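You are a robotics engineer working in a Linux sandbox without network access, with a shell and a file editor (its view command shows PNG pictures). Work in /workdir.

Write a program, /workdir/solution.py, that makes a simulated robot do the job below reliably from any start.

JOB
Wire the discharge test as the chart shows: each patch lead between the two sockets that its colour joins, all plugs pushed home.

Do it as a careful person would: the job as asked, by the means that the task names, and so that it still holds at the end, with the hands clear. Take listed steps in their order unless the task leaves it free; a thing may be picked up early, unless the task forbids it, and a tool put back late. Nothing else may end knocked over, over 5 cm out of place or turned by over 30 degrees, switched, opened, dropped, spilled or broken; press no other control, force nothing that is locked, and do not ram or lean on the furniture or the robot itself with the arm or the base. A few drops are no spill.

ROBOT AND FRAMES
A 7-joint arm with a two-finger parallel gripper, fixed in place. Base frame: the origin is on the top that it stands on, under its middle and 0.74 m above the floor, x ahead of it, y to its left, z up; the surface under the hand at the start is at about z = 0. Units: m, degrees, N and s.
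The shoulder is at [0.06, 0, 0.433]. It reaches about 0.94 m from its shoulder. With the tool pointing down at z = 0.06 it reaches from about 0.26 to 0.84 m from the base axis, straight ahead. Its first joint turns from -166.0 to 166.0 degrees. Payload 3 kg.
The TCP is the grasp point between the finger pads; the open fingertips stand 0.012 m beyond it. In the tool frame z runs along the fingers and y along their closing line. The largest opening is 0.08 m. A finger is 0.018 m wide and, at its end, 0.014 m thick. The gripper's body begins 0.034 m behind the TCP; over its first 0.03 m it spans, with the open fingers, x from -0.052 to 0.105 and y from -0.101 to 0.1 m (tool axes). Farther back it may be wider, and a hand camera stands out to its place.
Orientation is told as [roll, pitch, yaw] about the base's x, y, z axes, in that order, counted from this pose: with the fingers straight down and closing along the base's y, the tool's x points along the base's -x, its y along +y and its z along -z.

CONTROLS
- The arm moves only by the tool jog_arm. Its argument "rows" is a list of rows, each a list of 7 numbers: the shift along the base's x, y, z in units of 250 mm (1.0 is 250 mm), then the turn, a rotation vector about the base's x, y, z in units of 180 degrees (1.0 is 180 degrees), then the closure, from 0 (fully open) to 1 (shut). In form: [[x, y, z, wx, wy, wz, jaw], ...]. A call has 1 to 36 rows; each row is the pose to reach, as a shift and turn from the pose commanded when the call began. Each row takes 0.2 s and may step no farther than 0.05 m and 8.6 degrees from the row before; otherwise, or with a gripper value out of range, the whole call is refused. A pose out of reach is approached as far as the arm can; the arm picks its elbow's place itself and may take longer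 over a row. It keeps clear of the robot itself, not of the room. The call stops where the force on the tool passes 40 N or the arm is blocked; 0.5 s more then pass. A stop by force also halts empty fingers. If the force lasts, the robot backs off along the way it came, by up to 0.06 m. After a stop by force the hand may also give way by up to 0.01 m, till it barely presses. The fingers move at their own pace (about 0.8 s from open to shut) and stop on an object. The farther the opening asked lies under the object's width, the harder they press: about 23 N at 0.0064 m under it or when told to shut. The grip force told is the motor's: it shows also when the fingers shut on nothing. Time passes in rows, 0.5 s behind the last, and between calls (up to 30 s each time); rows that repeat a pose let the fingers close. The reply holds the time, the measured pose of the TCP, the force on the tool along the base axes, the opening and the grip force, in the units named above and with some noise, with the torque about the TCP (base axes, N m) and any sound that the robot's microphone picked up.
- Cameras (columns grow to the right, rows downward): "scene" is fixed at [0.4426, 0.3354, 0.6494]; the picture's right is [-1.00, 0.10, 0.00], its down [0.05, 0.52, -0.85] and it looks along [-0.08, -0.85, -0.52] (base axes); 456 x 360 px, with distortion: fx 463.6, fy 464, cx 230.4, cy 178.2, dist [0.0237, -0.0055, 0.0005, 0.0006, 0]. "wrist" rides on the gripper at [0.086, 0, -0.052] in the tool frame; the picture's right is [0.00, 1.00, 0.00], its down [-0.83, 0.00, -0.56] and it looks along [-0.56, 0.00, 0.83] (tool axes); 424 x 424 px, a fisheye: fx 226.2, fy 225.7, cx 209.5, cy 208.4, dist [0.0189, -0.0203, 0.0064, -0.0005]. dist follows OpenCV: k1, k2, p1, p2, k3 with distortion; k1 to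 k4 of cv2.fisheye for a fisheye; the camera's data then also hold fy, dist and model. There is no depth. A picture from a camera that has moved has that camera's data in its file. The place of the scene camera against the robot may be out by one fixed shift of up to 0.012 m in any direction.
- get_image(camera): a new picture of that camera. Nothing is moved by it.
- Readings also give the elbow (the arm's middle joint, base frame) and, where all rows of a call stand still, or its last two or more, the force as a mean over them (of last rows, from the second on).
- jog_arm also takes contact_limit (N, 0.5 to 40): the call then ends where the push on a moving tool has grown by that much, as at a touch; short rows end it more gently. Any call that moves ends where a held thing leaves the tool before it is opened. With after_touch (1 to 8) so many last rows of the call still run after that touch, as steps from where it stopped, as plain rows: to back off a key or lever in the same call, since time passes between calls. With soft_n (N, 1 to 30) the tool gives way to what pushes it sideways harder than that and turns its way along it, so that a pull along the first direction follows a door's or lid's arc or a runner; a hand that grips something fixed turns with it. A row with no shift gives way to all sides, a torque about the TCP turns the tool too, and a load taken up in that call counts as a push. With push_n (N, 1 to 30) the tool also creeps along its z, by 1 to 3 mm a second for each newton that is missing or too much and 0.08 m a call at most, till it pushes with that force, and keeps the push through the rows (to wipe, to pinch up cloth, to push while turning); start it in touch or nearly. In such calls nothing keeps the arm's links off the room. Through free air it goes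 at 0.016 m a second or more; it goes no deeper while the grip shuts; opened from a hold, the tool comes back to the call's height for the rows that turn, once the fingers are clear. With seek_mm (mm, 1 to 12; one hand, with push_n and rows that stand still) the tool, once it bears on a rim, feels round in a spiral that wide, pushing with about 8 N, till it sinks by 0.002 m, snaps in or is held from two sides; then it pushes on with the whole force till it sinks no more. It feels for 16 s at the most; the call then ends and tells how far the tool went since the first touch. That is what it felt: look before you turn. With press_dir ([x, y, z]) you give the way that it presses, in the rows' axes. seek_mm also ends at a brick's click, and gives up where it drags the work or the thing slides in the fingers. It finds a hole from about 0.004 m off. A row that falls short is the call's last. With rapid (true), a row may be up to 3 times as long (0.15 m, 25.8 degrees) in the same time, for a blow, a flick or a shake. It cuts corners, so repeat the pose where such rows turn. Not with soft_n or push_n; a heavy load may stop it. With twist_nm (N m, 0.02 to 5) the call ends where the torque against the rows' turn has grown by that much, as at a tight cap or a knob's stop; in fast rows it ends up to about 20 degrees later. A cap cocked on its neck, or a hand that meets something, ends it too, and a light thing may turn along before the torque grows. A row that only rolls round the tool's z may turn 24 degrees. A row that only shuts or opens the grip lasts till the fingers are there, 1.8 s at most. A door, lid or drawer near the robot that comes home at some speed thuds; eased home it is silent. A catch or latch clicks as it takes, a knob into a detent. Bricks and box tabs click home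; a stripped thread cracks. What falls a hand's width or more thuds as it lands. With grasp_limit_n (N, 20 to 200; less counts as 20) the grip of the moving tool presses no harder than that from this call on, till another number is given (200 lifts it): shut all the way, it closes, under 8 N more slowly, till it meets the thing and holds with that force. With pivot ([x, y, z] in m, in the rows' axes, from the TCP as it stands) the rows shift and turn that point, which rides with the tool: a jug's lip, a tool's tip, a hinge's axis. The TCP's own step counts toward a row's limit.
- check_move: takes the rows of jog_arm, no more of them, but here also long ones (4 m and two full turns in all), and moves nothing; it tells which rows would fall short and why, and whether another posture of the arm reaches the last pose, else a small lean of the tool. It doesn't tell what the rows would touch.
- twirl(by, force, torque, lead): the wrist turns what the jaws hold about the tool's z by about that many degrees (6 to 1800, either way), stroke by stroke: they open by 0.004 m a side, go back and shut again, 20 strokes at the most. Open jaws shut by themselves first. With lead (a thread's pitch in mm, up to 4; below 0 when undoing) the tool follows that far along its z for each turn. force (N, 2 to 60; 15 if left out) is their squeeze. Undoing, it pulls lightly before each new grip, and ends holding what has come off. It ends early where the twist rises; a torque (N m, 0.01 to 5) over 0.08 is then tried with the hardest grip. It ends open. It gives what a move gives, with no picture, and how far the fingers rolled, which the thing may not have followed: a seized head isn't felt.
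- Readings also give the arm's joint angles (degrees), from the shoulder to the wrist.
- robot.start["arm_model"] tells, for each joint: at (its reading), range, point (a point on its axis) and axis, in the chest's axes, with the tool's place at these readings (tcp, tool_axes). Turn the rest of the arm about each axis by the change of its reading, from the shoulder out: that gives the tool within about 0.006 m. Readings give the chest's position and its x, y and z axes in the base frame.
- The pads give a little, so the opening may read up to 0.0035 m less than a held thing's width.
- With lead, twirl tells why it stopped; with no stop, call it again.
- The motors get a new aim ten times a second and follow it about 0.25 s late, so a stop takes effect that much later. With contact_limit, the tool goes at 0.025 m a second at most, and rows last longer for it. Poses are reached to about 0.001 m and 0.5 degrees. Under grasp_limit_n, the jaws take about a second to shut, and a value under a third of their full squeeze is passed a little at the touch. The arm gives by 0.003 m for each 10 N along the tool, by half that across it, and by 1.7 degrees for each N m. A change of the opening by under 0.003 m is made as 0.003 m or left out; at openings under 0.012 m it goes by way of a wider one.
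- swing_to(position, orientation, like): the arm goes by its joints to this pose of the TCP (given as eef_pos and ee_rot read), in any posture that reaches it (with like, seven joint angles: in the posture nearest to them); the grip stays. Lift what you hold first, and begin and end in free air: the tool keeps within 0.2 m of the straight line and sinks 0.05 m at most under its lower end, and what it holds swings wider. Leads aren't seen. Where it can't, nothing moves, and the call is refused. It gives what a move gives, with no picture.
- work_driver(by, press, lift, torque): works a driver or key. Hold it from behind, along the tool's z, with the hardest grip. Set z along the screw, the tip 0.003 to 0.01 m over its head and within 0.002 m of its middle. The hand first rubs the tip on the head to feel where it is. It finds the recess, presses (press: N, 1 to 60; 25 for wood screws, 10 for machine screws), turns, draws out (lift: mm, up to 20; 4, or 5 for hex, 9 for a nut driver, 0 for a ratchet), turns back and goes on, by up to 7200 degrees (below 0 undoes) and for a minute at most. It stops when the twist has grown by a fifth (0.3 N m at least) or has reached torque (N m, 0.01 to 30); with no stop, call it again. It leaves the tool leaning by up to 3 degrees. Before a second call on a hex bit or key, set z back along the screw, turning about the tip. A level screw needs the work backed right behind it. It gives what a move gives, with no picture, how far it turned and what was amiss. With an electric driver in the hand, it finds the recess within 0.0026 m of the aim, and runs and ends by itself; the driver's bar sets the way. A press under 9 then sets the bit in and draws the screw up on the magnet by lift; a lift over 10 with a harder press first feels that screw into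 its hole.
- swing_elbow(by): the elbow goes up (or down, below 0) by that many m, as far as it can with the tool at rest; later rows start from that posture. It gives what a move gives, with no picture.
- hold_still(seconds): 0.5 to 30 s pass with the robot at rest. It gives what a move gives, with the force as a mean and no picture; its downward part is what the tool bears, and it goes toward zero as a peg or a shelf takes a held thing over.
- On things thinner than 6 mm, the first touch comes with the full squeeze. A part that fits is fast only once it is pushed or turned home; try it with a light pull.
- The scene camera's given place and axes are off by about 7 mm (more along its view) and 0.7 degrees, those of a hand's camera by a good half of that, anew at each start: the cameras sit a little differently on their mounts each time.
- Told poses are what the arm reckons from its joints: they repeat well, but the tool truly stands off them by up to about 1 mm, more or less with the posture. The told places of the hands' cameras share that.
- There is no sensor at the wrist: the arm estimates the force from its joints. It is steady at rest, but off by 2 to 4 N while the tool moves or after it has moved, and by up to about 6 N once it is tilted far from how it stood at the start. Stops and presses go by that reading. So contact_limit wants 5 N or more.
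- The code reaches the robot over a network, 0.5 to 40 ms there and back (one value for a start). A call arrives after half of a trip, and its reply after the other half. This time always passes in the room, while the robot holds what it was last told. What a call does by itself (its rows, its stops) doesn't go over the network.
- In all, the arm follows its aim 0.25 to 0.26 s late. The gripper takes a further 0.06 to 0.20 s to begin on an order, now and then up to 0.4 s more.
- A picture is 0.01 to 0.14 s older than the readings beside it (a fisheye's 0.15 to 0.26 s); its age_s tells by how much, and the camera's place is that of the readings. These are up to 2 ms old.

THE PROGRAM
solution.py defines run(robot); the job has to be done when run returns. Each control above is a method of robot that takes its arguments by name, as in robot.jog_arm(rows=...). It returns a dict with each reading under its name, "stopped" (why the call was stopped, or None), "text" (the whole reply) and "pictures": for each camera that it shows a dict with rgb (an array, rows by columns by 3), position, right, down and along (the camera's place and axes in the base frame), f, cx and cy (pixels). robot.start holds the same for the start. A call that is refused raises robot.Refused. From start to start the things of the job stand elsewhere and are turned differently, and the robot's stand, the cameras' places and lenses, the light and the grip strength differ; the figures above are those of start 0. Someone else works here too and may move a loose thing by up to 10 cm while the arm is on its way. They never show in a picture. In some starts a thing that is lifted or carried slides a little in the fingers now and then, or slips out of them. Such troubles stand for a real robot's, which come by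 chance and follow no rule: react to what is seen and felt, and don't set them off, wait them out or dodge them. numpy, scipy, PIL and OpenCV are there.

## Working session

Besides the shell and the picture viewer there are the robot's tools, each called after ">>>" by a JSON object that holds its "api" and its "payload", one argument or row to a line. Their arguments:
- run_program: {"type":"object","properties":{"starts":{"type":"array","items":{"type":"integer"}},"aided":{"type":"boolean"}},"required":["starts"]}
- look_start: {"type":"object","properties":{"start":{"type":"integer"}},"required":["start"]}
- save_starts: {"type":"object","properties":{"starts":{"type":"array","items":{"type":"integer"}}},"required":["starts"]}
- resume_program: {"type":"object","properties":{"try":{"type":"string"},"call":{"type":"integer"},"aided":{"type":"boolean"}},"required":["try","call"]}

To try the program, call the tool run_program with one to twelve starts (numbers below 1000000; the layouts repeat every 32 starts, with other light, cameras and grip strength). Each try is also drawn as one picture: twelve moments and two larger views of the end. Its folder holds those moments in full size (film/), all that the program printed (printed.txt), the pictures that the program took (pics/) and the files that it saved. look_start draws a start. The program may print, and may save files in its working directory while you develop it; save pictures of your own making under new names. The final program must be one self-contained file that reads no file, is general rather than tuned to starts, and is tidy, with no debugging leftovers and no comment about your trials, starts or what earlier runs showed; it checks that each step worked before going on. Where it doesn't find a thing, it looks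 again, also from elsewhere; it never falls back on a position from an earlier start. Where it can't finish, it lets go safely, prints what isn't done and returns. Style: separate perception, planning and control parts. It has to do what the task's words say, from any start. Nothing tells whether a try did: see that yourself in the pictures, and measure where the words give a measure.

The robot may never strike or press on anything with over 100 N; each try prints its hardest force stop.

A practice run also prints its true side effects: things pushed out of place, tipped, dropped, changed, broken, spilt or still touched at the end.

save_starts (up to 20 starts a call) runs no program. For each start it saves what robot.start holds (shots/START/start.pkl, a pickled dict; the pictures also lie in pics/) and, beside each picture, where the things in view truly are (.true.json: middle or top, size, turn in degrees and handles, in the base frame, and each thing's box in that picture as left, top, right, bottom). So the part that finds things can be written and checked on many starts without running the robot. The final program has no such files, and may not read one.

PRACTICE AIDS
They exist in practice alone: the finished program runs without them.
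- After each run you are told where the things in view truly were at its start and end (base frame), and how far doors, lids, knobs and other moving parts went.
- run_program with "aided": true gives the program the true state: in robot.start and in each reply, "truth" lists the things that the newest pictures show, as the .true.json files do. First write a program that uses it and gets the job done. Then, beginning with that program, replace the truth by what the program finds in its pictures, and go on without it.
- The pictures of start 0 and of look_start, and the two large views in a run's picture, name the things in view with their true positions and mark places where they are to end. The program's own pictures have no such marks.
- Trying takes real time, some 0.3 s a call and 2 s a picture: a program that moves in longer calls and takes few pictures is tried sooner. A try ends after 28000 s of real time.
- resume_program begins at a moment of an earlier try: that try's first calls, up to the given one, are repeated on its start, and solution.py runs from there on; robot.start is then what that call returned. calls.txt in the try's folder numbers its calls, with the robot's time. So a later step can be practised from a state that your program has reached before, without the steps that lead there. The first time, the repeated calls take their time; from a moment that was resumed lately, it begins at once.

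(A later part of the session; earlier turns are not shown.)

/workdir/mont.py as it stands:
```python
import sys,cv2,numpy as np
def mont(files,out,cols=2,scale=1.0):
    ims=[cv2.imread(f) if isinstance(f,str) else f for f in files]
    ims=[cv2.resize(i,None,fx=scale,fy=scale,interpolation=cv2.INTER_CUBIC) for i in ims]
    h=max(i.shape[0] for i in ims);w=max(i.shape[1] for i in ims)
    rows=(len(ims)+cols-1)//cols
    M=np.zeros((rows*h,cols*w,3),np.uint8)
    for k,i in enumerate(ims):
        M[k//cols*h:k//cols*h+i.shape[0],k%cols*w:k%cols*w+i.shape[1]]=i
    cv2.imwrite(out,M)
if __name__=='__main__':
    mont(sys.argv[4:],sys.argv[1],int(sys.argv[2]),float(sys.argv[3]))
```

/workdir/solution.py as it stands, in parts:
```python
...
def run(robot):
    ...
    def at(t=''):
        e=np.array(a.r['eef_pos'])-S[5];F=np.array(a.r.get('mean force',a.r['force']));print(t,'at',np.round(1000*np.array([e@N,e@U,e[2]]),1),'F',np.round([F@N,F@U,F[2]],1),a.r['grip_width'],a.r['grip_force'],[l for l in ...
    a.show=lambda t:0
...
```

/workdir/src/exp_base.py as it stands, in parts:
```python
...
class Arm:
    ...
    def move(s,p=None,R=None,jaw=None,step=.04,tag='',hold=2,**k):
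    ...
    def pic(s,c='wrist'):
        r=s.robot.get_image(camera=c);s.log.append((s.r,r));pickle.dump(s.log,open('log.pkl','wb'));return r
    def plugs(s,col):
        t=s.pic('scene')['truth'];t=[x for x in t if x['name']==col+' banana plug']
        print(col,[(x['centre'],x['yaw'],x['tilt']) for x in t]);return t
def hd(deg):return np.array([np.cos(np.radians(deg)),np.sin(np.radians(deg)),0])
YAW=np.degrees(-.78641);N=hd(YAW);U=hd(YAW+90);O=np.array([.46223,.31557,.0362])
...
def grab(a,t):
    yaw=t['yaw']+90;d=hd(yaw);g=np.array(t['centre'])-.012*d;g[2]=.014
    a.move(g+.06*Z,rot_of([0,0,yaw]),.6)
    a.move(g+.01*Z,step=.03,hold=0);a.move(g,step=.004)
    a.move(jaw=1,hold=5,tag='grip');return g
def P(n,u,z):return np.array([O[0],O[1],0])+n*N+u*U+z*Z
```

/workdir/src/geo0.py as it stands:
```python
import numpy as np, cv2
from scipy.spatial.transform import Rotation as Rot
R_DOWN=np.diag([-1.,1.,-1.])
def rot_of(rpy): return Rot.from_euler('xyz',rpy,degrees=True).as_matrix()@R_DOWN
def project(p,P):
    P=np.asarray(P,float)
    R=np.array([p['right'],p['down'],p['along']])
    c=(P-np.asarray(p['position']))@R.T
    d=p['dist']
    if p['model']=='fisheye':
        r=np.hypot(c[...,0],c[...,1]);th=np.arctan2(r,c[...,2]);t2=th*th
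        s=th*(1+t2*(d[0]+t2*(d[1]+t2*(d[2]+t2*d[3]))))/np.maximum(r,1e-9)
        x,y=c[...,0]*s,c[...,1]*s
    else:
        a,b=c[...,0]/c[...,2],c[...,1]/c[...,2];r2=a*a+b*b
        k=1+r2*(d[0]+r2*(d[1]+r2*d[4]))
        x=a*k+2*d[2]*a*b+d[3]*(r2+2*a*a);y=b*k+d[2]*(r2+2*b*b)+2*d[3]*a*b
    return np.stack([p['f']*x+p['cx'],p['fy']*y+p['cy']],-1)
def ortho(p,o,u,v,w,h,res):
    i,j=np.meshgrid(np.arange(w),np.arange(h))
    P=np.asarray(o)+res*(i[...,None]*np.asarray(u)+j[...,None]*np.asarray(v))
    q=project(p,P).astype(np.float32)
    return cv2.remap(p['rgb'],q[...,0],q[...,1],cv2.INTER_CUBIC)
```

>>> {"api": "run_program", "payload": {
  "starts": [10],
  "aided": true
}}

```text
start 10: the program ran to its end; ended at 156 s after 129 calls; force stops 1, the hardest at 40 N; side effects: none; picture: runs/009_start10/film.png
truly, at the start (base frame, m): red patch lead middle [0.281, 0.347, 0.003]; red banana plug middle [0.373, 0.3, 0.007], turned -135.0 degrees; red banana plug middle [0.328, 0.255, 0.007], turned -135.0 degrees; yellow patch lead middle [0.436, 0.487, 0.003]; yellow banana plug middle [0.524, 0.433, 0.007], turned -140.0 degrees; yellow banana plug middle [0.475, 0.391, 0.007], turned -140.0 degrees; blue patch lead middle [0.351, 0.437, 0.003]; blue banana plug middle [0.436, 0.379, 0.007], turned -142.0 degrees; blue banana plug middle [0.385, 0.339, 0.007], turned -142.0 degrees; black patch lead middle [0.254, 0.414, 0.002]; black banana plug middle [0.193, 0.121, 0.007], turned -133.0 degrees; black banana plug middle [0.541, 0.494, 0.007], turned -133.0 degrees; wiring chart middle [0.61, 0.148, 0.133], turned -131.0 degrees
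truly, at the end (base frame, m): red patch lead middle [0.282, 0.347, 0.003]; red banana plug middle [0.375, 0.302, 0.007], turned -135.0 degrees; red banana plug middle [0.328, 0.255, 0.007], turned -135.0 degrees; yellow patch lead middle [0.436, 0.487, 0.003]; yellow banana plug middle [0.524, 0.433, 0.007], turned -140.0 degrees; yellow banana plug middle [0.475, 0.391, 0.007], turned -140.0 degrees; blue patch lead middle [0.351, 0.437, 0.003]; blue banana plug middle [0.436, 0.379, 0.007], turned -142.0 degrees; blue banana plug middle [0.385, 0.339, 0.007], turned -142.0 degrees; black patch lead middle [0.254, 0.414, 0.002]; black banana plug middle [0.193, 0.121, 0.007], turned -133.0 degrees; black banana plug middle [0.541, 0.494, 0.007], turned -133.0 degrees; wiring chart middle [0.61, 0.148, 0.133], turned -131.0 degrees
at 40 N']
    red tcp [-0.049 -0.092  0.046] [(-0.052, -0.071, 0.007, 0, 90), (-0.052, -0.138, 0.007, 0, 90)]
closed at [-48.5   0.5   9.8] F [-0.3  0.1 -2.5] 0.0081 0.0 ['stops so far: 1, the hardest at 40 N']
push at [-46.2   1.5   9.7] F [-0.6  0.6 -1.8] 0.0081 0.0 ['stops so far: 1, the hardest at 40 N']
    red tcp [-0.046 -0.091  0.046] [(-0.052, -0.071, 0.007, 0, 90), (-0.052, -0.138, 0.007, 0, 90)]
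push at [-43.1   1.1   9.5] F [-0.9 -0.2 -1.2] 0.0081 0.2 ['stops so far: 1, the hardest at 40 N']
    red tcp [-0.043 -0.091  0.046] [(-0.052, -0.071, 0.007, 0, 90), (-0.052, -0.138, 0.007, 0, 90)]
push at [-40.3   1.1   9.3] F [-0.8  1.3 -1.4] 0.0081 0.2 ['stops so far: 1, the hardest at 40 N']
    red tcp [-0.04  -0.091  0.046] [(-0.052, -0.071, 0.007, 0, 90), (-0.052, -0.138, 0.007, 0, 90)]
push at [-36.9   0.8   9.2] F [-2.1  0.9 -3.1] 0.0081 0.0 ['stops so far: 1, the hardest at 40 N']
    red tcp [-0.037 -0.092  0.045] [(-0.052, -0.071, 0.007, 0, 90), (-0.052, -0.138, 0.007, 0, 90)]
push at [-34.1   0.6   9.2] F [-1.8  0.5 -1.6] 0.0081 0.1 ['stops so far: 1, the hardest at 40 N']
    red tcp [-0.034 -0.092  0.045] [(-0.052, -0.071, 0.007, 0, 90), (-0.052, -0.138, 0.007, 0, 90)]
push at [-31.1   0.7   9.5] F [-0.9  0.1 -2.4] 0.0081 0.1 ['stops so far: 1, the hardest at 40 N']
    red tcp [-0.031 -0.092  0.046] [(-0.052, -0.071, 0.007, 0, 90), (-0.052, -0.138, 0.007, 0, 90)]
push at [-28.4   0.8   9.5] F [-1.6  0.6 -2.3] 0.0081 0.1 ['stops so far: 1, the hardest at 40 N']
    red tcp [-0.028 -0.092  0.046] [(-0.052, -0.071, 0.007, 0, 90), (-0.052, -0.138, 0.007, 0, 90)]
push at [-25.5   1.    9.4] F [-2.6  1.5 -1.4] 0.0081 0.1 ['stops so far: 1, the hardest at 40 N']
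    red tcp [-0.026 -0.092  0.046] [(-0.052, -0.071, 0.007, 0, 90), (-0.052, -0.138, 0.007, 0, 90)]
push at [-22.4   0.9   9.5] F [-1.   0.4 -0.6] 0.0081 0.0 ['stops so far: 1, the hardest at 40 N']
    red tcp [-0.022 -0.092  0.046] [(-0.052, -0.071, 0.007, 0, 90), (-0.052, -0.138, 0.007, 0, 90)]
push at [-19.5   0.6   9.3] F [-1.8  1.6 -1.1] 0.0081 0.1 ['stops so far: 1, the hardest at 40 N']
    red tcp [-0.019 -0.092  0.046] [(-0.052, -0.071, 0.007, 0, 90), (-0.052, -0.138, 0.007, 0, 90)]
push at [-16.5   0.7   9.1] F [-2.8  2.4 -1.6] 0.0081 0.0 ['stops so far: 1, the hardest at 40 N']
    red tcp [-0.016 -0.092  0.045] [(-0.052, -0.071, 0.007, 0, 90), (-0.052, -0.138, 0.007, 0, 90)]
    red tcp [-0.016 -0.091  0.097] [(-0.052, -0.071, 0.007, 0, 90), (-0.052, -0.138, 0.007, 0, 90)]
```

```bash
cd /workdir; head -8 runs/009_start10/printed.txt | cut -c1-250; head -12 runs/009_start10/calls.txt; ls runs/009_start10/pics | head -12; python3 mont.py v/a.png 3 1.4 $(ls runs/009_start10/pics/*wrist.png | sed -n 2,4p)
```

```text
red [([0.373, 0.3, 0.007], -135.0, 90), ([0.328, 0.255, 0.007], -135.0, 90)]
grip at [-64.5  20.9 -13.6] F [-1.3 -7.7 25.8] 0.0118 31.5 ['stops so far: 1, the hardest at 40 N', 'stopped in row 1: the force on the tool passed its limit at 40 N (the readings are from after the stop); the commanded pose is now the measured one']
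    red tcp [-0.064 -0.073  0.053] [(-0.052, -0.071, 0.007, 0, 90), (-0.052, -0.138, 0.007, 0, 90)]
off 0 0 at [-40.7   0.3   6.7] F [-0.9  0.2 -1. ] 0.0 22.3 ['stops so far: 1, the hardest at 40 N']
      at [-33.7   0.5   6.9] F [-1.9  1.4 -0.9] 0.0 22.8 ['stops so far: 1, the hardest at 40 N']
off 1 0 at [-40.7   0.7   7.2] F [-1.4  1.2 -0.8] 0.0 22.3 ['stops so far: 1, the hardest at 40 N']
      at [-33.3   0.7   7. ] F [-2.5 -0.1 -0.6] 0.0 22.2 ['stops so far: 1, the hardest at 40 N']
off 1.5 0 at [-41.    1.4   6.9] F [ 0.5  0.6 -1.7] 0.0 22.6 ['stops so far: 1, the hardest at 40 N']
1 2.3 s jog_arm
2 2.4 s get_image
3 3.9 s jog_arm
4 4.9 s jog_arm
5 6.4 s jog_arm
6 7.4 s jog_arm
7 7.4 s get_image
8 8.6 s jog_arm
9 8.6 s get_image
10 8.7 s get_image
11 9.8 s jog_arm
12 10.9 s jog_arm
000_scene.json
000_scene.png
000_wrist.json
000_wrist.png
002_scene.json
002_scene.png
007_wrist.json
007_wrist.png
010_wrist.json
010_wrist.png
011_scene.json
011_scene.png
```

View /workdir/v/a.png

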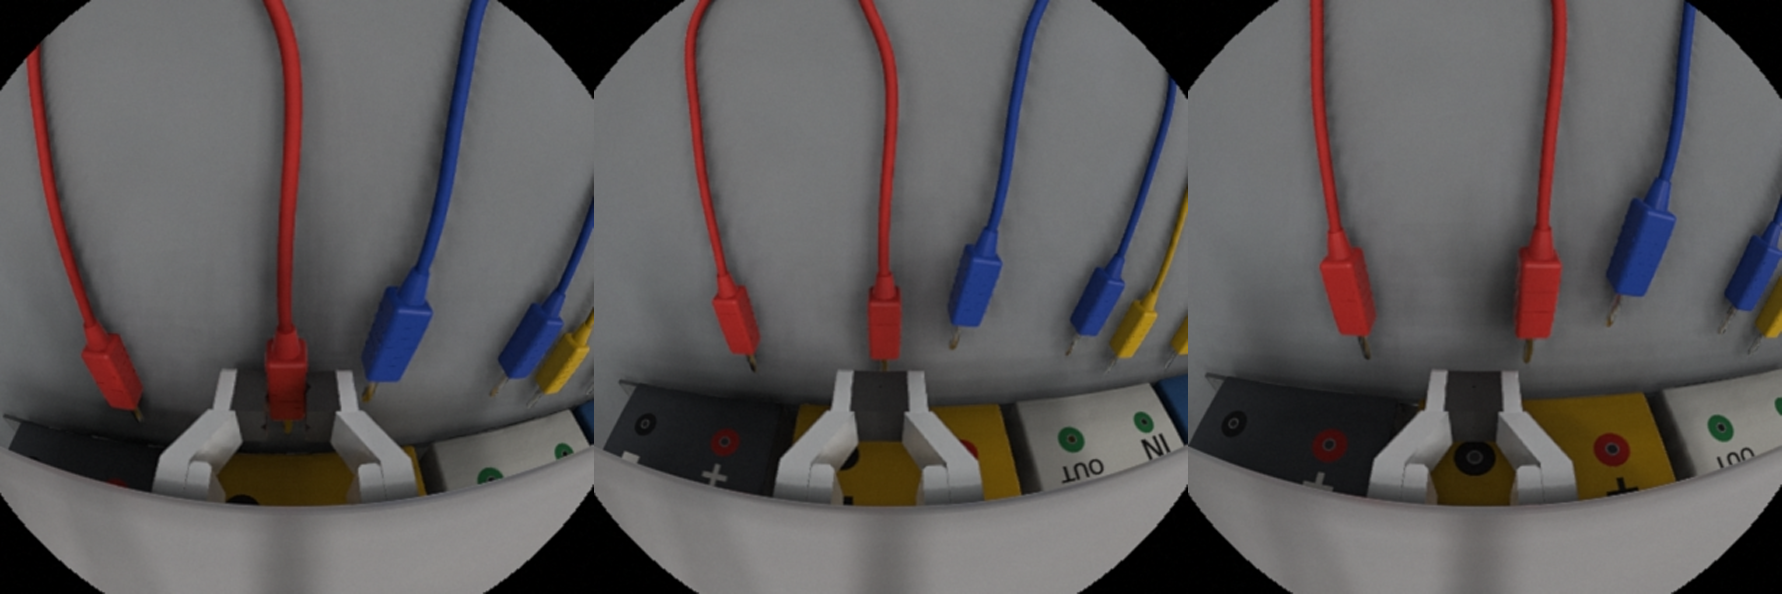

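```bash
cd /workdir; python3 - <<'E'
import pickle,numpy as np,sys
exec(open('src/geo0.py').read());exec(open('src/exp_base.py').read())
L=pickle.load(open('runs/009_start10/log.pkl','rb'))
a=L[1][0]
F=np.array(a['force']);M=np.array(a['moment']);B=np.array([N,U,Z])
print(a['text'])
print(B@F,B@M,B@np.cross(F,M)/(F@F), B@(np.array(a['elbow'])-O), B@(np.zeros(3)-O))
E
grep -n "grip t" runs/00[5-7]*/printed.txt | cut -c1-200; python3 mont.py v/a.png 1 2 runs/009_start10/pics/011_scene.png; ls runs/009_start10/film
```

```text
t: 7.4
eef_pos: [0.366, 0.3107, 0.0226]
ee_rot: [1.2, 0.1, -44.8]
force: [-0.9, 2.0, -0.6]
mean force: [-6.31, -4.51, 25.83]
moment: [-0.36, -0.16, -0.09]
grip_width: 0.0118
grip_force: 31.5
joint angles: [45.3, 41.7, 0.2, 139.9, 0.8, -2.8, 89.5]
elbow: [0.2509, 0.194, 0.6143]
joints allow a turn about the tool's z of: [80.0, -360.0]
chest position: [-0.0001, -0.0, 0.4329]
chest axes: [[1.0, 0.0, 0.0], [0.0, 1.0, 0.0], [0.0, 0.0, 1.0]]
stops so far: 1, the hardest at 40 N
stopped in row 1: the force on the tool passed its limit at 40 N (the readings are from after the stop); the commanded pose is now the measured one
[-2.05139564  0.77574218 -0.6       ] [-0.14104924 -0.36783843 -0.09      ] [-0.0561934  -0.0193416   0.16711799] [-0.06323169 -0.23545995  0.5781    ] [-0.10314773 -0.5500923  -0.0362    ]
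00_0s.png
01_9s.png
02_33s.png
03_53s.png
04_72s.png
05_92s.png
06_127s.png
07_133s.png
08_139s.png
09_144s.png
10_151s.png
11_156s.png
```

View /workdir/v/a.png

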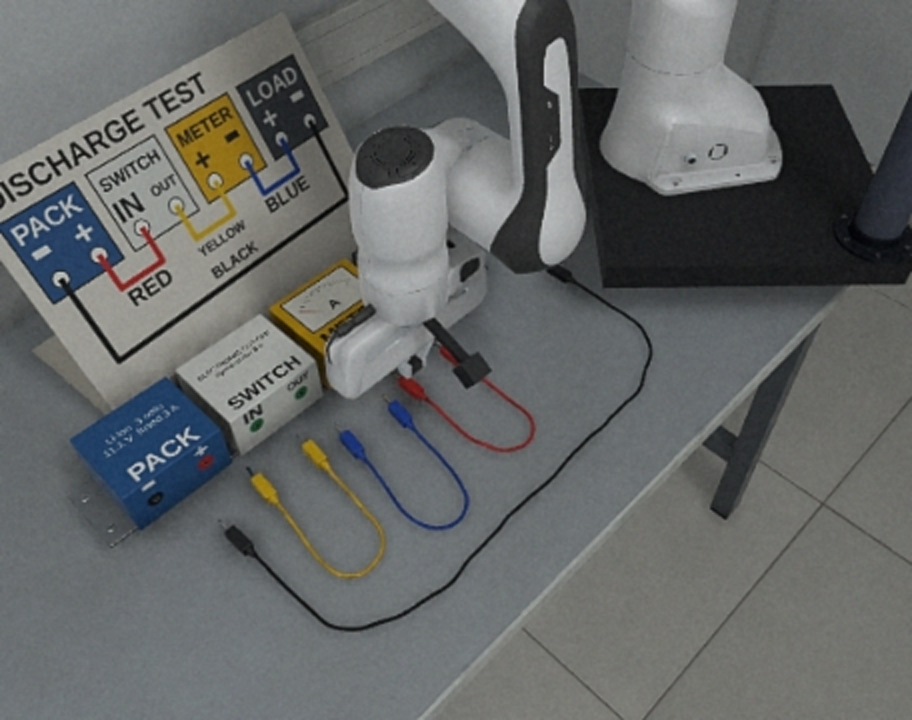

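```bash
cd /workdir; sed -i 's/a.move(g+.06\*Z,rot_of(\[0,0,yaw\]),.6)/a.move(g+.06*Z,rot_of([0,0,yaw]),.74)/' solution.py src/exp_base.py; sed -i "s/ or 'stop' in l or / or 'stopped' in l or /" solution.py; grep -n "\.74" solution.py
```

```text
63:    a.move(g+.06*Z,rot_of([0,0,yaw]),.74)
```

>>> {"api": "run_program", "payload": {
  "starts": [10],
  "aided": true
}}

```text
start 10: the program ran to its end; ended at 135 s after 119 calls; force stops 0; side effects: none; picture: runs/010_start10/film.png
truly, at the start (base frame, m): red patch lead middle [0.281, 0.347, 0.003]; red banana plug middle [0.373, 0.3, 0.007], turned -135.0 degrees; red banana plug middle [0.328, 0.255, 0.007], turned -135.0 degrees; yellow patch lead middle [0.436, 0.487, 0.003]; yellow banana plug middle [0.524, 0.433, 0.007], turned -140.0 degrees; yellow banana plug middle [0.475, 0.391, 0.007], turned -140.0 degrees; blue patch lead middle [0.351, 0.437, 0.003]; blue banana plug middle [0.436, 0.379, 0.007], turned -142.0 degrees; blue banana plug middle [0.385, 0.339, 0.007], turned -142.0 degrees; black patch lead middle [0.254, 0.414, 0.002]; black banana plug middle [0.193, 0.121, 0.007], turned -133.0 degrees; black banana plug middle [0.541, 0.494, 0.007], turned -133.0 degrees; wiring chart middle [0.61, 0.148, 0.133], turned -131.0 degrees
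truly, at the end (base frame, m): red patch lead middle [0.308, 0.333, 0.014]; red banana plug middle [0.393, 0.254, 0.036], turned -135.0 degrees; red banana plug middle [0.328, 0.253, 0.007], turned -137.0 degrees; yellow patch lead middle [0.436, 0.487, 0.003]; yellow banana plug middle [0.524, 0.433, 0.007], turned -140.0 degrees; yellow banana plug middle [0.475, 0.391, 0.007], turned -140.0 degrees; blue patch lead middle [0.351, 0.437, 0.003]; blue banana plug middle [0.436, 0.379, 0.007], turned -142.0 degrees; blue banana plug middle [0.385, 0.339, 0.007], turned -142.0 degrees; black patch lead middle [0.254, 0.414, 0.002]; black banana plug middle [0.193, 0.121, 0.007], turned -133.0 degrees; black banana plug middle [0.541, 0.494, 0.007], turned -133.0 degrees; wiring chart middle [0.61, 0.148, 0.133], turned -131.0 degrees
9 []
off 0 3 at [-40.6   0.5  10.5] F [-1.6  2.4 -0.8] 0.0121 31.1 []
      at [-35.9   0.2  10.6] F [-6.8  0.7 -0.9] 0.0121 31.0 []
off 0 -1.5 at [-40.5   0.5   6.4] F [-0.7 -0.7 -2.1] 0.0121 30.5 []
      at [-34.7   0.1   6.7] F [-4.5  0.3 -1.4] 0.0121 31.0 []
off 0 -2.3 at [-41.1   0.1   5.5] F [-1.8 -0.4 -1.3] 0.0121 30.7 []
      at [-35.5   0.    5.8] F [-5.9 -0.9  0.3] 0.0121 30.4 []
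off 0 -3 at [-41.2   0.7   5.3] F [-0.3  1.2 -1.6] 0.0121 30.6 []
      at [-35.9   0.6   5.2] F [-5.8 -0.5  0.1] 0.0121 31.3 []
    red tcp [-0.041 -0.092  0.041] [(-0.029, -0.092, 0.033, 0, 90), (-0.051, -0.139, 0.007, 0, 90)]
pre at [-41.    2.2   9.5] F [-0.7 -0.5 -2.3] 0.0121 30.8 []
seek at [-23.   -0.4   7.9] F [-7.2  0.6 -1.6] 0.0121 31.3 ['the tool went since the first touch: [0.007, -0.0114, -0.0015]', 'stopped in row 2: it sank and bears again, or is held from two sides; the commanded pose is now the measured one']
    red tcp [-0.023 -0.093  0.044] [(-0.011, -0.093, 0.036, 1, 89), (-0.051, -0.139, 0.007, 0, 90)]
in at [-23.4  -0.3   7.9] F [-1.9 -0.8 -0.2] 0.0121 30.8 []
    red tcp [-0.023 -0.093  0.044] [(-0.011, -0.093, 0.036, 1, 89), (-0.051, -0.139, 0.007, 0, 90)]
back at [-52.3  -0.5   7.9] F [ 1.2  1.8 -2.1] 0.0242 0.0 []
    red tcp [-0.052 -0.093  0.044] [(-0.011, -0.093, 0.036, 0, 90), (-0.051, -0.139, 0.007, 0, 90)]
closed at [-52.3  -0.5   7.9] F [ 1.3  2.  -2.1] 0.0084 0.2 []
push at [-49.1   0.2   7.7] F [-0.4  1.3 -0.9] 0.0084 0.0 []
    red tcp [-0.049 -0.092  0.044] [(-0.011, -0.093, 0.036, 0, 90), (-0.051, -0.139, 0.007, 0, 90)]
push at [-46.3  -0.2   7.5] F [-0.4  0.3 -2. ] 0.0084 0.1 []
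    red tcp [-0.046 -0.093  0.044] [(-0.011, -0.093, 0.036, 0, 90), (-0.051, -0.139, 0.007, 0, 90)]
push at [-44.9  -0.1   7.6] F [-4.5  0.5 -1.8] 0.0084 0.1 []
    red tcp [-0.045 -0.093  0.044] [(-0.011, -0.093, 0.036, 0, 90), (-0.051, -0.139, 0.007, -1, 90)]
push at [-44.4  -0.3   7.6] F [-9.8 -0.1 -1.5] 0.0084 0.2 []
    red tcp [-0.044 -0.093  0.044] [(-0.011, -0.093, 0.036, 0, 90), (-0.051, -0.139, 0.007, -1, 90)]
push at [-43.3  -0.4   7.9] F [-14.3  -0.3  -1.8] 0.0084 0.0 []
    red tcp [-0.043 -0.093  0.044] [(-0.01, -0.092, 0.036, 0, 90), (-0.051, -0.139, 0.007, -1, 90)]
push at [-39.4  -0.3   7.7] F [-12.2  -0.9  -1.3] 0.0084 0.0 ['heard: snap']
    red tcp [-0.039 -0.093  0.044] [(-0.005, -0.092, 0.036, 0, 90), (-0.051, -0.139, 0.007, -1, 90)]
    red tcp [-0.041 -0.093  0.094] [(-0.005, -0.092, 0.036, 0, 90), (-0.051, -0.139, 0.007, -2, 90)]
```

```bash
cd /workdir; head -44 runs/010_start10/printed.txt | cut -c1-200
```

```text
red [([0.373, 0.3, 0.007], -135.0, 90), ([0.328, 0.255, 0.007], -135.0, 90)]
grip at [-64.1  18.3 -21.7] F [-0.4  0.9 -2. ] 0.0121 30.9 []
    red tcp [-0.064 -0.075  0.044] [(-0.052, -0.074, 0.036, 0, 90), (-0.052, -0.138, 0.007, 0, 90)]
off 0 0 at [-40.5  -0.4   6.9] F [-1.4 -0.6 -1.6] 0.0121 31.2 []
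      at [-34.3   0.3   6.9] F [-4.2  0.1 -0.2] 0.0121 30.6 []
off 1 0 at [-40.8   1.9   6.7] F [-1.2  0.8 -1.5] 0.0121 30.7 []
      at [-34.7   1.1   7.1] F [-4.5  0.1 -0.9] 0.0121 30.8 []
off 1.5 0 at [-39.4   1.4   7.8] F [-0.9 -0.1 -2.1] 0.0121 30.9 []
      at [-34.1   0.6   7.4] F [-3.8 -1.9 -1. ] 0.0121 31.4 []
off 2 0 at [-40.1   1.5   8.1] F [-1.5  0.9 -1.5] 0.0121 30.6 []
      at [-34.3   0.5   7.6] F [-2.5 -0.3 -1.5] 0.0121 31.2 []
off 2.7 0 at [-40.1   2.9   7.5] F [-0.5  0.4 -1. ] 0.0121 30.9 []
      at [-36.    2.4   7.2] F [-7.5 -1.9  0. ] 0.0121 30.6 []
off 3.5 0 at [-40.5   3.7   7.6] F [-0.4 -1.8 -1.9] 0.0121 31.1 []
      at [-36.    3.2   7.5] F [-6.4 -0.8 -1.5] 0.0121 31.2 []
off -1.5 0 at [-40.4  -1.2   7.8] F [-1.   1.2 -1.6] 0.0121 31.0 []
      at [-32.9  -0.4   7.7] F [-1.9  1.4 -3.2] 0.0121 31.0 []
off -2.3 0 at [-40.1  -2.3   7.1] F [-0.9  0.3 -1.9] 0.0121 31.1 []
      at [-32.9  -0.4   7.6] F [-3.1  3.7 -1.5] 0.0121 31.6 []
off -3 0 at [-41.2  -2.4   6.9] F [-0.8  1.6 -1.3] 0.0121 30.8 []
      at [-35.9  -2.9   7.1] F [-5.9  1.8 -1.2] 0.0121 30.9 []
off 0 1.5 at [-40.5  -0.    9.2] F [-0.6  0.9 -2.2] 0.0121 31.0 []
      at [-34.7  -0.    8.5] F [-5.  -0.5 -2.9] 0.0121 31.3 []
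off 0 2.3 at [-41.   -0.4   9.9] F [-0.3  0.3 -2.1] 0.0121 30.6 []
      at [-35.4  -0.7   9.3] F [-5.8  0.9 -2.6] 0.0121 30.9 []
off 0 3 at [-40.6   0.5  10.5] F [-1.6  2.4 -0.8] 0.0121 31.1 []
      at [-35.9   0.2  10.6] F [-6.8  0.7 -0.9] 0.0121 31.0 []
off 0 -1.5 at [-40.5   0.5   6.4] F [-0.7 -0.7 -2.1] 0.0121 30.5 []
      at [-34.7   0.1   6.7] F [-4.5  0.3 -1.4] 0.0121 31.0 []
off 0 -2.3 at [-41.1   0.1   5.5] F [-1.8 -0.4 -1.3] 0.0121 30.7 []
      at [-35.5   0.    5.8] F [-5.9 -0.9  0.3] 0.0121 30.4 []
off 0 -3 at [-41.2   0.7   5.3] F [-0.3  1.2 -1.6] 0.0121 30.6 []
      at [-35.9   0.6   5.2] F [-5.8 -0.5  0.1] 0.0121 31.3 []
    red tcp [-0.041 -0.092  0.041] [(-0.029, -0.092, 0.033, 0, 90), (-0.051, -0.139, 0.007, 0, 90)]
pre at [-41.    2.2   9.5] F [-0.7 -0.5 -2.3] 0.0121 30.8 []
seek at [-23.   -0.4   7.9] F [-7.2  0.6 -1.6] 0.0121 31.3 ['the tool went since the first touch: [0.007, -0.0114, -0.0015]', 'stopped in row 2: it sank and bears again, or is held from two sides; the
    red tcp [-0.023 -0.093  0.044] [(-0.011, -0.093, 0.036, 1, 89), (-0.051, -0.139, 0.007, 0, 90)]
in at [-23.4  -0.3   7.9] F [-1.9 -0.8 -0.2] 0.0121 30.8 []
    red tcp [-0.023 -0.093  0.044] [(-0.011, -0.093, 0.036, 1, 89), (-0.051, -0.139, 0.007, 0, 90)]
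back at [-52.3  -0.5   7.9] F [ 1.2  1.8 -2.1] 0.0242 0.0 []
    red tcp [-0.052 -0.093  0.044] [(-0.011, -0.093, 0.036, 0, 90), (-0.051, -0.139, 0.007, 0, 90)]
closed at [-52.3  -0.5   7.9] F [ 1.3  2.  -2.1] 0.0084 0.2 []
push at [-49.1   0.2   7.7] F [-0.4  1.3 -0.9] 0.0084 0.0 []
    red tcp [-0.049 -0.092  0.044] [(-0.011, -0.093, 0.036, 0, 90), (-0.051, -0.139, 0.007, 0, 90)]
```

```bash
cd /workdir; cat src/geo0.py src/exp_base.py > solution.py; cat >> solution.py <<'E'

def run(robot):
    a=Arm(robot)
    R=lambda d:rot_of([0,0,YAW+d])
    a.show=lambda t:0
    def st(col,tag):
        out=[]
        for x in a.r['truth']:
            if x['name']==col+' banana plug':
                e=np.array(x['centre'])-O;h=x['yaw']+90;e=e-.0105*hd(h)
                out.append((round(1000*e@N),round(1000*e@U),round(1000*x['centre'][2]),round((h-YAW+180)%360-180),x['tilt']))
        print(tag,out);return out
    def pick(col,i):
        t=a.plugs(col)[i];grab(a,t)
    def put(n,u,h,z=.06):
        a.move([*a.p[:2],z]);a.move(P(n,u,z),R(h));a.move(P(n,u,.0145),step=.02);a.move(jaw=.74,hold=4);a.move(a.p+.06*Z)
    a.move(P(-.1,-.1,.15),R(0),.6)
    # make room: yellow away
    a.pic('scene');st('blue','start')
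    pick('blue',0);put(-.12,.03,0);st('blue','B back')
    pick('blue',1);put(-.12,-.034,0);st('blue','A back')
    pick('blue',0);a.move([*a.p[:2],.05])
    for dn,du in ((0,.064),(.03,.064),(.06,.064),(.08,.064),(.08,.1),(.08,.14),(.04,.14),(0,.14),(-.04,.14),(-.08,.14),(-.08,.1),(-.08,.064),(-.04,.064),(0,.064)):
        a.move(P(-.12+dn,-.034+du,.05),R(0));st('blue','held %s %s'%(dn,du))
    a.move(P(-.12,.03,.12));st('blue','high');a.pic('scene');a.move(P(-.12,.12,.12));st('blue','high side');a.pic('scene');a.move(P(-.12,.12,.05));st('blue','low side')
    put(-.12,.12,20);st('blue','released side');a.pic('scene')
    pick('blue',0);put(-.22,.08,0);st('blue','released back');a.pic('scene')
    pick('blue',1);put(-.22,0,0);st('blue','both back');a.pic('scene')
    pick('blue',1);a.move([*a.p[:2],.05])
    for dn,du in ((0,-.08),(.04,-.08),(.08,-.08),(.12,-.08),(.15,-.08),(.17,-.08),(.17,-.12),(.12,-.12),(.06,-.12),(0,-.08)):
        a.move(P(-.22+dn,.08+du,.05),R(0));st('blue','held A %s %s'%(dn,du))
    put(-.11,-.03,0);st('blue','released fwd');a.pic('scene')
E
```

```text
(no output)
```

>>> {"api": "run_program", "payload": {
  "starts": [10],
  "aided": true
}}

```text
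start 10: the program ran to its end; ended at 118 s after 97 calls; force stops 0; side effects: none; picture: runs/011_start10/film.png
truly, at the start (base frame, m): red patch lead middle [0.281, 0.347, 0.003]; red banana plug middle [0.373, 0.3, 0.007], turned -135.0 degrees; red banana plug middle [0.328, 0.255, 0.007], turned -135.0 degrees; yellow patch lead middle [0.436, 0.487, 0.003]; yellow banana plug middle [0.524, 0.433, 0.007], turned -140.0 degrees; yellow banana plug middle [0.475, 0.391, 0.007], turned -140.0 degrees; blue patch lead middle [0.351, 0.437, 0.003]; blue banana plug middle [0.436, 0.379, 0.007], turned -142.0 degrees; blue banana plug middle [0.385, 0.339, 0.007], turned -142.0 degrees; black patch lead middle [0.254, 0.414, 0.002]; black banana plug middle [0.193, 0.121, 0.007], turned -133.0 degrees; black banana plug middle [0.541, 0.494, 0.007], turned -133.0 degrees; wiring chart middle [0.61, 0.148, 0.133], turned -131.0 degrees
truly, at the end (base frame, m): red patch lead middle [0.281, 0.347, 0.003]; red banana plug middle [0.373, 0.3, 0.007], turned -135.0 degrees; red banana plug middle [0.328, 0.255, 0.007], turned -135.0 degrees; yellow patch lead middle [0.438, 0.489, 0.003]; yellow banana plug middle [0.525, 0.435, 0.007], turned -138.0 degrees; yellow banana plug middle [0.475, 0.391, 0.007], turned -140.0 degrees; blue patch lead middle [0.284, 0.445, 0.003]; blue banana plug middle [0.373, 0.514, 0.007], turned -74.0 degrees; blue banana plug middle [0.372, 0.363, 0.007], turned -133.0 degrees; black patch lead middle [0.249, 0.435, 0.002]; black banana plug middle [0.192, 0.121, 0.007], turned -143.0 degrees; black banana plug middle [0.541, 0.494, 0.007], turned -132.0 degrees; wiring chart middle [0.61, 0.148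, 0.133], turned -131.0 degrees
.007], -142.0, 90), ([0.385, 0.339, 0.007], -142.0, 90)]
B back [(-118, 30, 7, 1, 90), (-83, -36, 7, -2, 90)]
blue [([0.407, 0.413, 0.007], -134.0, 90), ([0.385, 0.341, 0.007], -137.0, 90)]
A back [(-116, 30, 7, 8, 90), (-118, -34, 7, 0, 90)]
blue [([0.41, 0.413, 0.007], -127.0, 90), ([0.362, 0.368, 0.007], -135.0, 90)]
held 0 0.064 [(-118, 30, 43, 0, 90), (-118, -34, 7, 2, 90)]
held 0.03 0.064 [(-89, 30, 43, 0, 90), (-117, -35, 7, -7, 90)]
held 0.06 0.064 [(-58, 29, 42, 0, 90), (-112, -38, 7, -22, 90)]
held 0.08 0.064 [(-39, 31, 42, 0, 90), (-110, -42, 7, -33, 90)]
held 0.08 0.1 [(-39, 66, 42, 0, 90), (-108, -42, 7, -40, 90)]
held 0.08 0.14 [(-38, 106, 43, 0, 90), (-106, -41, 7, -50, 90)]
held 0.04 0.14 [(-78, 106, 42, 0, 90), (-107, -40, 7, -46, 90)]
held 0 0.14 [(-119, 106, 42, 0, 90), (-110, -39, 7, -34, 90)]
held -0.04 0.14 [(-158, 106, 42, 0, 90), (-111, -38, 7, -30, 90)]
held -0.08 0.14 [(-198, 105, 42, 0, 90), (-131, -25, 7, -17, 90)]
held -0.08 0.1 [(-198, 66, 42, 0, 90), (-139, -22, 7, -6, 90)]
held -0.08 0.064 [(-198, 30, 43, 0, 90), (-143, -23, 7, 6, 90)]
held -0.04 0.064 [(-158, 30, 43, 0, 90), (-143, -23, 7, 8, 90)]
held 0 0.064 [(-118, 30, 42, 0, 90), (-143, -23, 7, 6, 90)]
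high [(-118, 30, 113, 0, 90), (-140, -26, 10, -19, 82)]
high side [(-118, 120, 112, 0, 90), (-140, -18, 9, -47, 90)]
low side [(-118, 120, 42, 0, 90), (-134, -12, 7, -39, 90)]
released side [(-118, 121, 7, 13, 89), (-135, -13, 7, -32, 90)]
blue [([0.473, 0.479, 0.007], -122.0, 89), ([0.36, 0.392, 0.007], -167.0, 90)]
released back [(-214, 81, 7, 17, 89), (-149, -11, 7, -3, 90)]
blue [([0.378, 0.519, 0.007], -118.0, 89), ([0.356, 0.405, 0.007], -138.0, 90)]
both back [(-214, 82, 7, 14, 89), (-218, 0, 7, 1, 90)]
blue [([0.378, 0.519, 0.007], -121.0, 89), ([0.316, 0.463, 0.007], -134.0, 90)]
held A 0 -0.08 [(-214, 82, 7, 13, 90), (-218, -1, 43, 0, 90)]
held A 0.04 -0.08 [(-214, 83, 7, 12, 90), (-178, 0, 42, 0, 90)]
held A 0.08 -0.08 [(-210, 81, 7, 27, 90), (-138, 0, 43, 0, 90)]
held A 0.12 -0.08 [(-205, 79, 7, 43, 90), (-98, 1, 42, 0, 90)]
held A 0.15 -0.08 [(-203, 78, 7, 64, 90), (-68, 1, 42, 0, 90)]
held A 0.17 -0.08 [(-202, 80, 7, 77, 90), (-48, 0, 43, 0, 90)]
held A 0.17 -0.12 [(-202, 80, 7, 78, 90), (-48, -40, 43, 0, 90)]
held A 0.12 -0.12 [(-203, 80, 7, 75, 90), (-99, -40, 43, 0, 90)]
held A 0.06 -0.12 [(-207, 75, 7, 56, 90), (-158, -40, 43, 0, 90)]
held A 0 -0.08 [(-211, 67, 7, 46, 90), (-219, 0, 43, 0, 90)]
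released fwd [(-209, 68, 7, 61, 90), (-108, -31, 7, 2, 90)]
```

```bash
cd /workdir; python3 - <<'E'
import pickle,numpy as np,sys
exec(open('src/geo0.py').read());exec(open('src/exp_base.py').read())
from mont import mont
L=pickle.load(open('runs/011_start10/log.pkl','rb'))
ims=[]
for a,l in L:
    p=l['pictures'].get('scene')
    ims.append(ortho(p,P(.08,.35,0),-U,-N,560,380,.00125)[...,::-1].copy())
print(len(ims))
mont([ims[i] for i in (0,3,4,5,6,8,10,11,12)],'v/a.png',3,1)
E
```

```text
13
```

View /workdir/v/a.png

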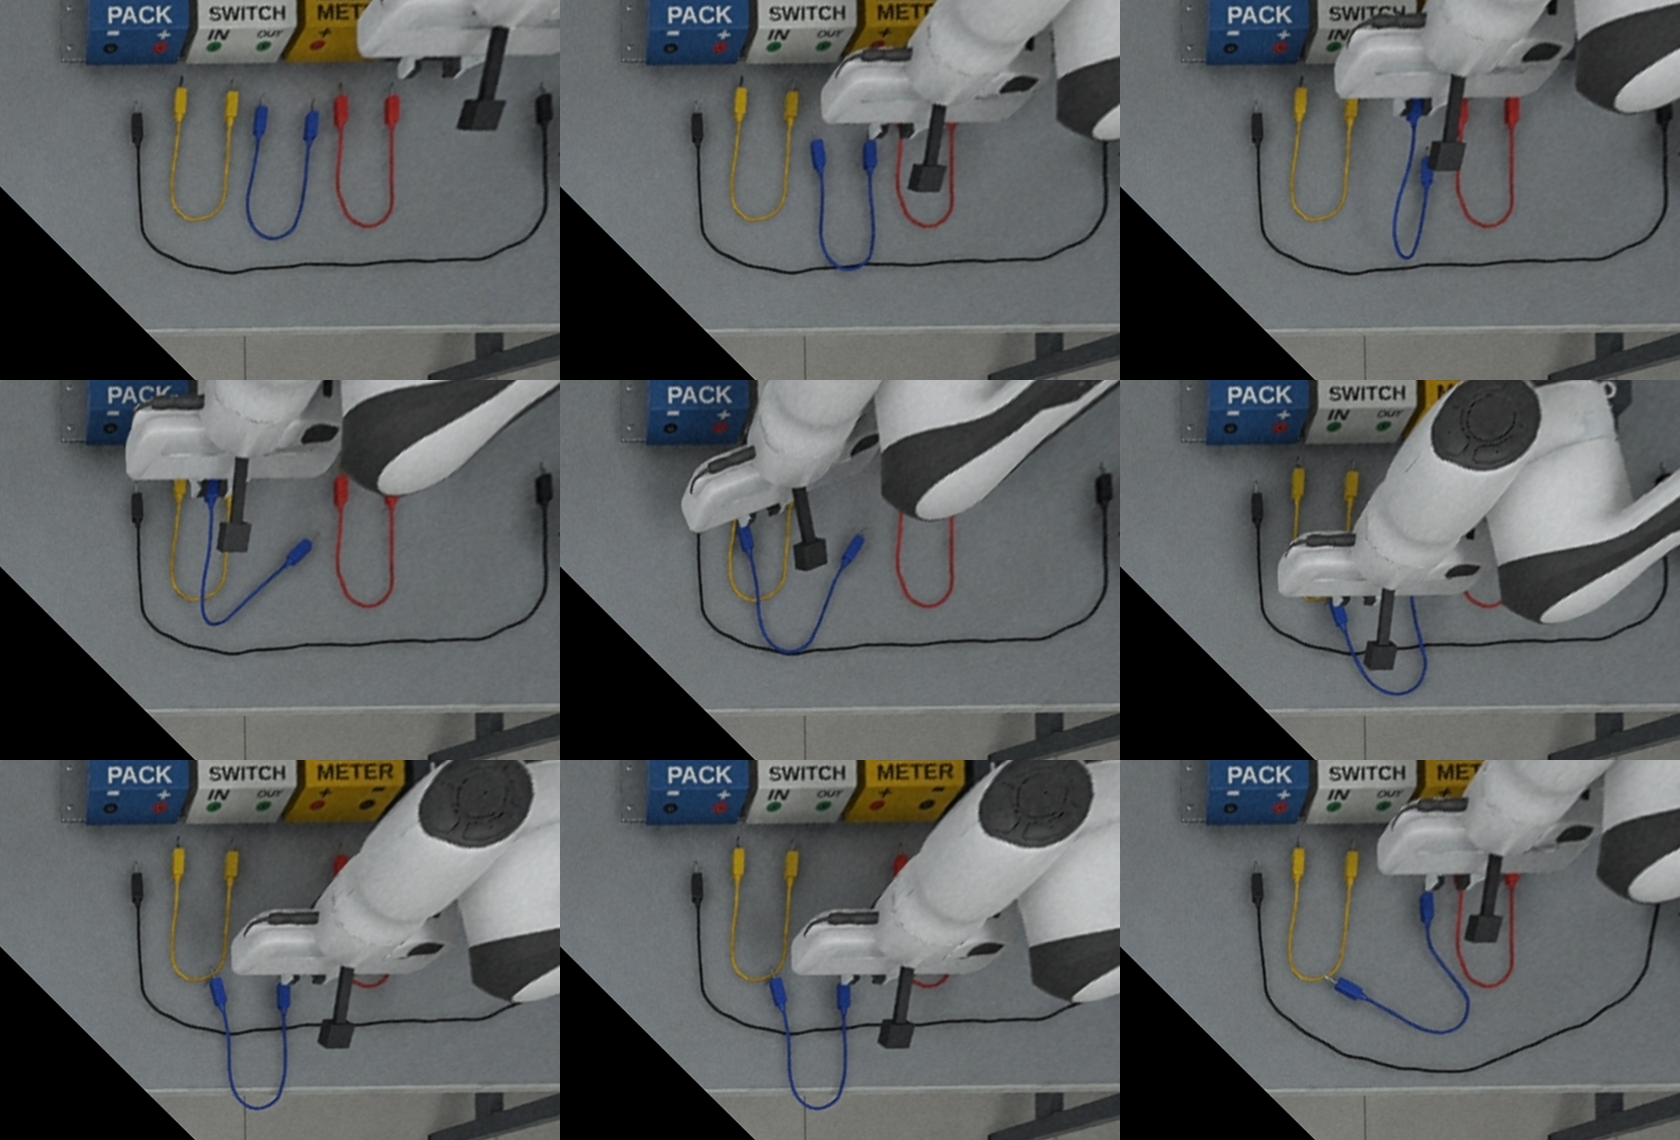

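```bash
cd /workdir; python3 - <<'E'
import pickle,numpy as np,sys,json
exec(open('t_ba.py').read().split("x=np.r_[.465")[0])
exec(open('src/exp_base.py').read())
from mont import mont
x=pickle.load(open('v/x10.pkl','rb'));print(x)
for k,p in enumerate(W):
    e=p['position']-O;print(k,np.round([e@N,e@U,p['position'][2]],3),np.round([p['along']@N,p['along']@U,p['along'][2]],2))
for s in range(16):
    t=json.load(open(f'shots/{s}/pics/000_scene.true.json'))['things']
    print(s,[(a['size'],a['centre'][2],a['tilt']) for a in t if 'chart' in a['name']],set(a['centre'][2] for a in t if 'plug' in a['name']),set(tuple(a['size']) for a in t if 'plug' in a['name']))
mont([p['rgb'][...,::-1] for p in W],'v/a.png',4,1)
E
```

```text
[ 4.62229329e-01  3.15566545e-01 -7.86407266e-01  3.64868622e-02
  1.25105526e-01  6.00061806e-02  1.96642451e-03  4.18706121e-03
  6.74872595e-05 -1.32652914e-02  5.25206148e-03 -3.19265648e-03
  1.00000002e+00]
0 [-0.249  0.001  0.333] [ 0.56  0.   -0.83]
1 [-0.249 -0.     0.252] [ 0.56  0.01 -0.83]
2 [-0.131  0.183  0.103] [ 0.56  0.01 -0.83]
3 [-0.13   0.063  0.103] [ 0.56  0.01 -0.83]
4 [-0.128 -0.057  0.102] [ 0.56  0.01 -0.83]
5 [-0.126 -0.178  0.102] [ 0.56  0.01 -0.83]
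6 [-0.125 -0.176  0.102] [ 0.56  0.01 -0.83]
7 [-0.176 -0.118  0.144] [ 0.56  0.01 -0.83]
8 [-0.179  0.002  0.142] [ 0.56  0.01 -0.83]
9 [-0.181  0.122  0.142] [ 0.56  0.01 -0.83]
10 [-0.117 -0.117  0.184] [ 0.16  0.   -0.99]
11 [-0.119  0.004  0.184] [ 0.16 -0.   -0.99]
12 [-0.12   0.123  0.185] [ 0.15  0.01 -0.99]
13 [-0.11  -0.187  0.153] [ 0.32  0.46 -0.83]
14 [-0.112 -0.067  0.152] [ 0.32  0.46 -0.83]
15 [-0.114  0.053  0.152] [ 0.32  0.46 -0.83]
16 [-0.146 -0.178  0.065] [ 0.56  0.01 -0.83]
0 [([0.42, 0.193, 0.265], 0.133, 0)] {0.007} {(0.013, 0.013, 0.05)}
1 [([0.42, 0.193, 0.265], 0.133, 0)] {0.007} {(0.013, 0.013, 0.05)}
2 [] {0.007} {(0.013, 0.013, 0.05)}
3 [] {0.007} {(0.013, 0.013, 0.05)}
4 [] {0.007} {(0.013, 0.013, 0.05)}
5 [([0.42, 0.193, 0.265], 0.133, 0)] {0.007} {(0.013, 0.013, 0.05)}
6 [] {0.007} {(0.013, 0.013, 0.05)}
7 [([0.42, 0.193, 0.265], 0.133, 0)] {0.007} {(0.013, 0.013, 0.05)}
8 [] {0.007} {(0.013, 0.013, 0.05)}
9 [([0.42, 0.193, 0.265], 0.133, 0)] {0.007} {(0.013, 0.013, 0.05)}
10 [([0.42, 0.193, 0.265], 0.133, 0)] {0.007} {(0.013, 0.013, 0.05)}
11 [([0.42, 0.193, 0.265], 0.133, 0)] {0.007} {(0.013, 0.013, 0.05)}
12 [] {0.007} {(0.013, 0.013, 0.05)}
13 [] {0.007} {(0.013, 0.013, 0.05)}
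14 [] {0.007} {(0.013, 0.013, 0.05)}
15 [([0.42, 0.193, 0.265], 0.133, 0)] {0.007} {(0.013, 0.013, 0.05)}
```

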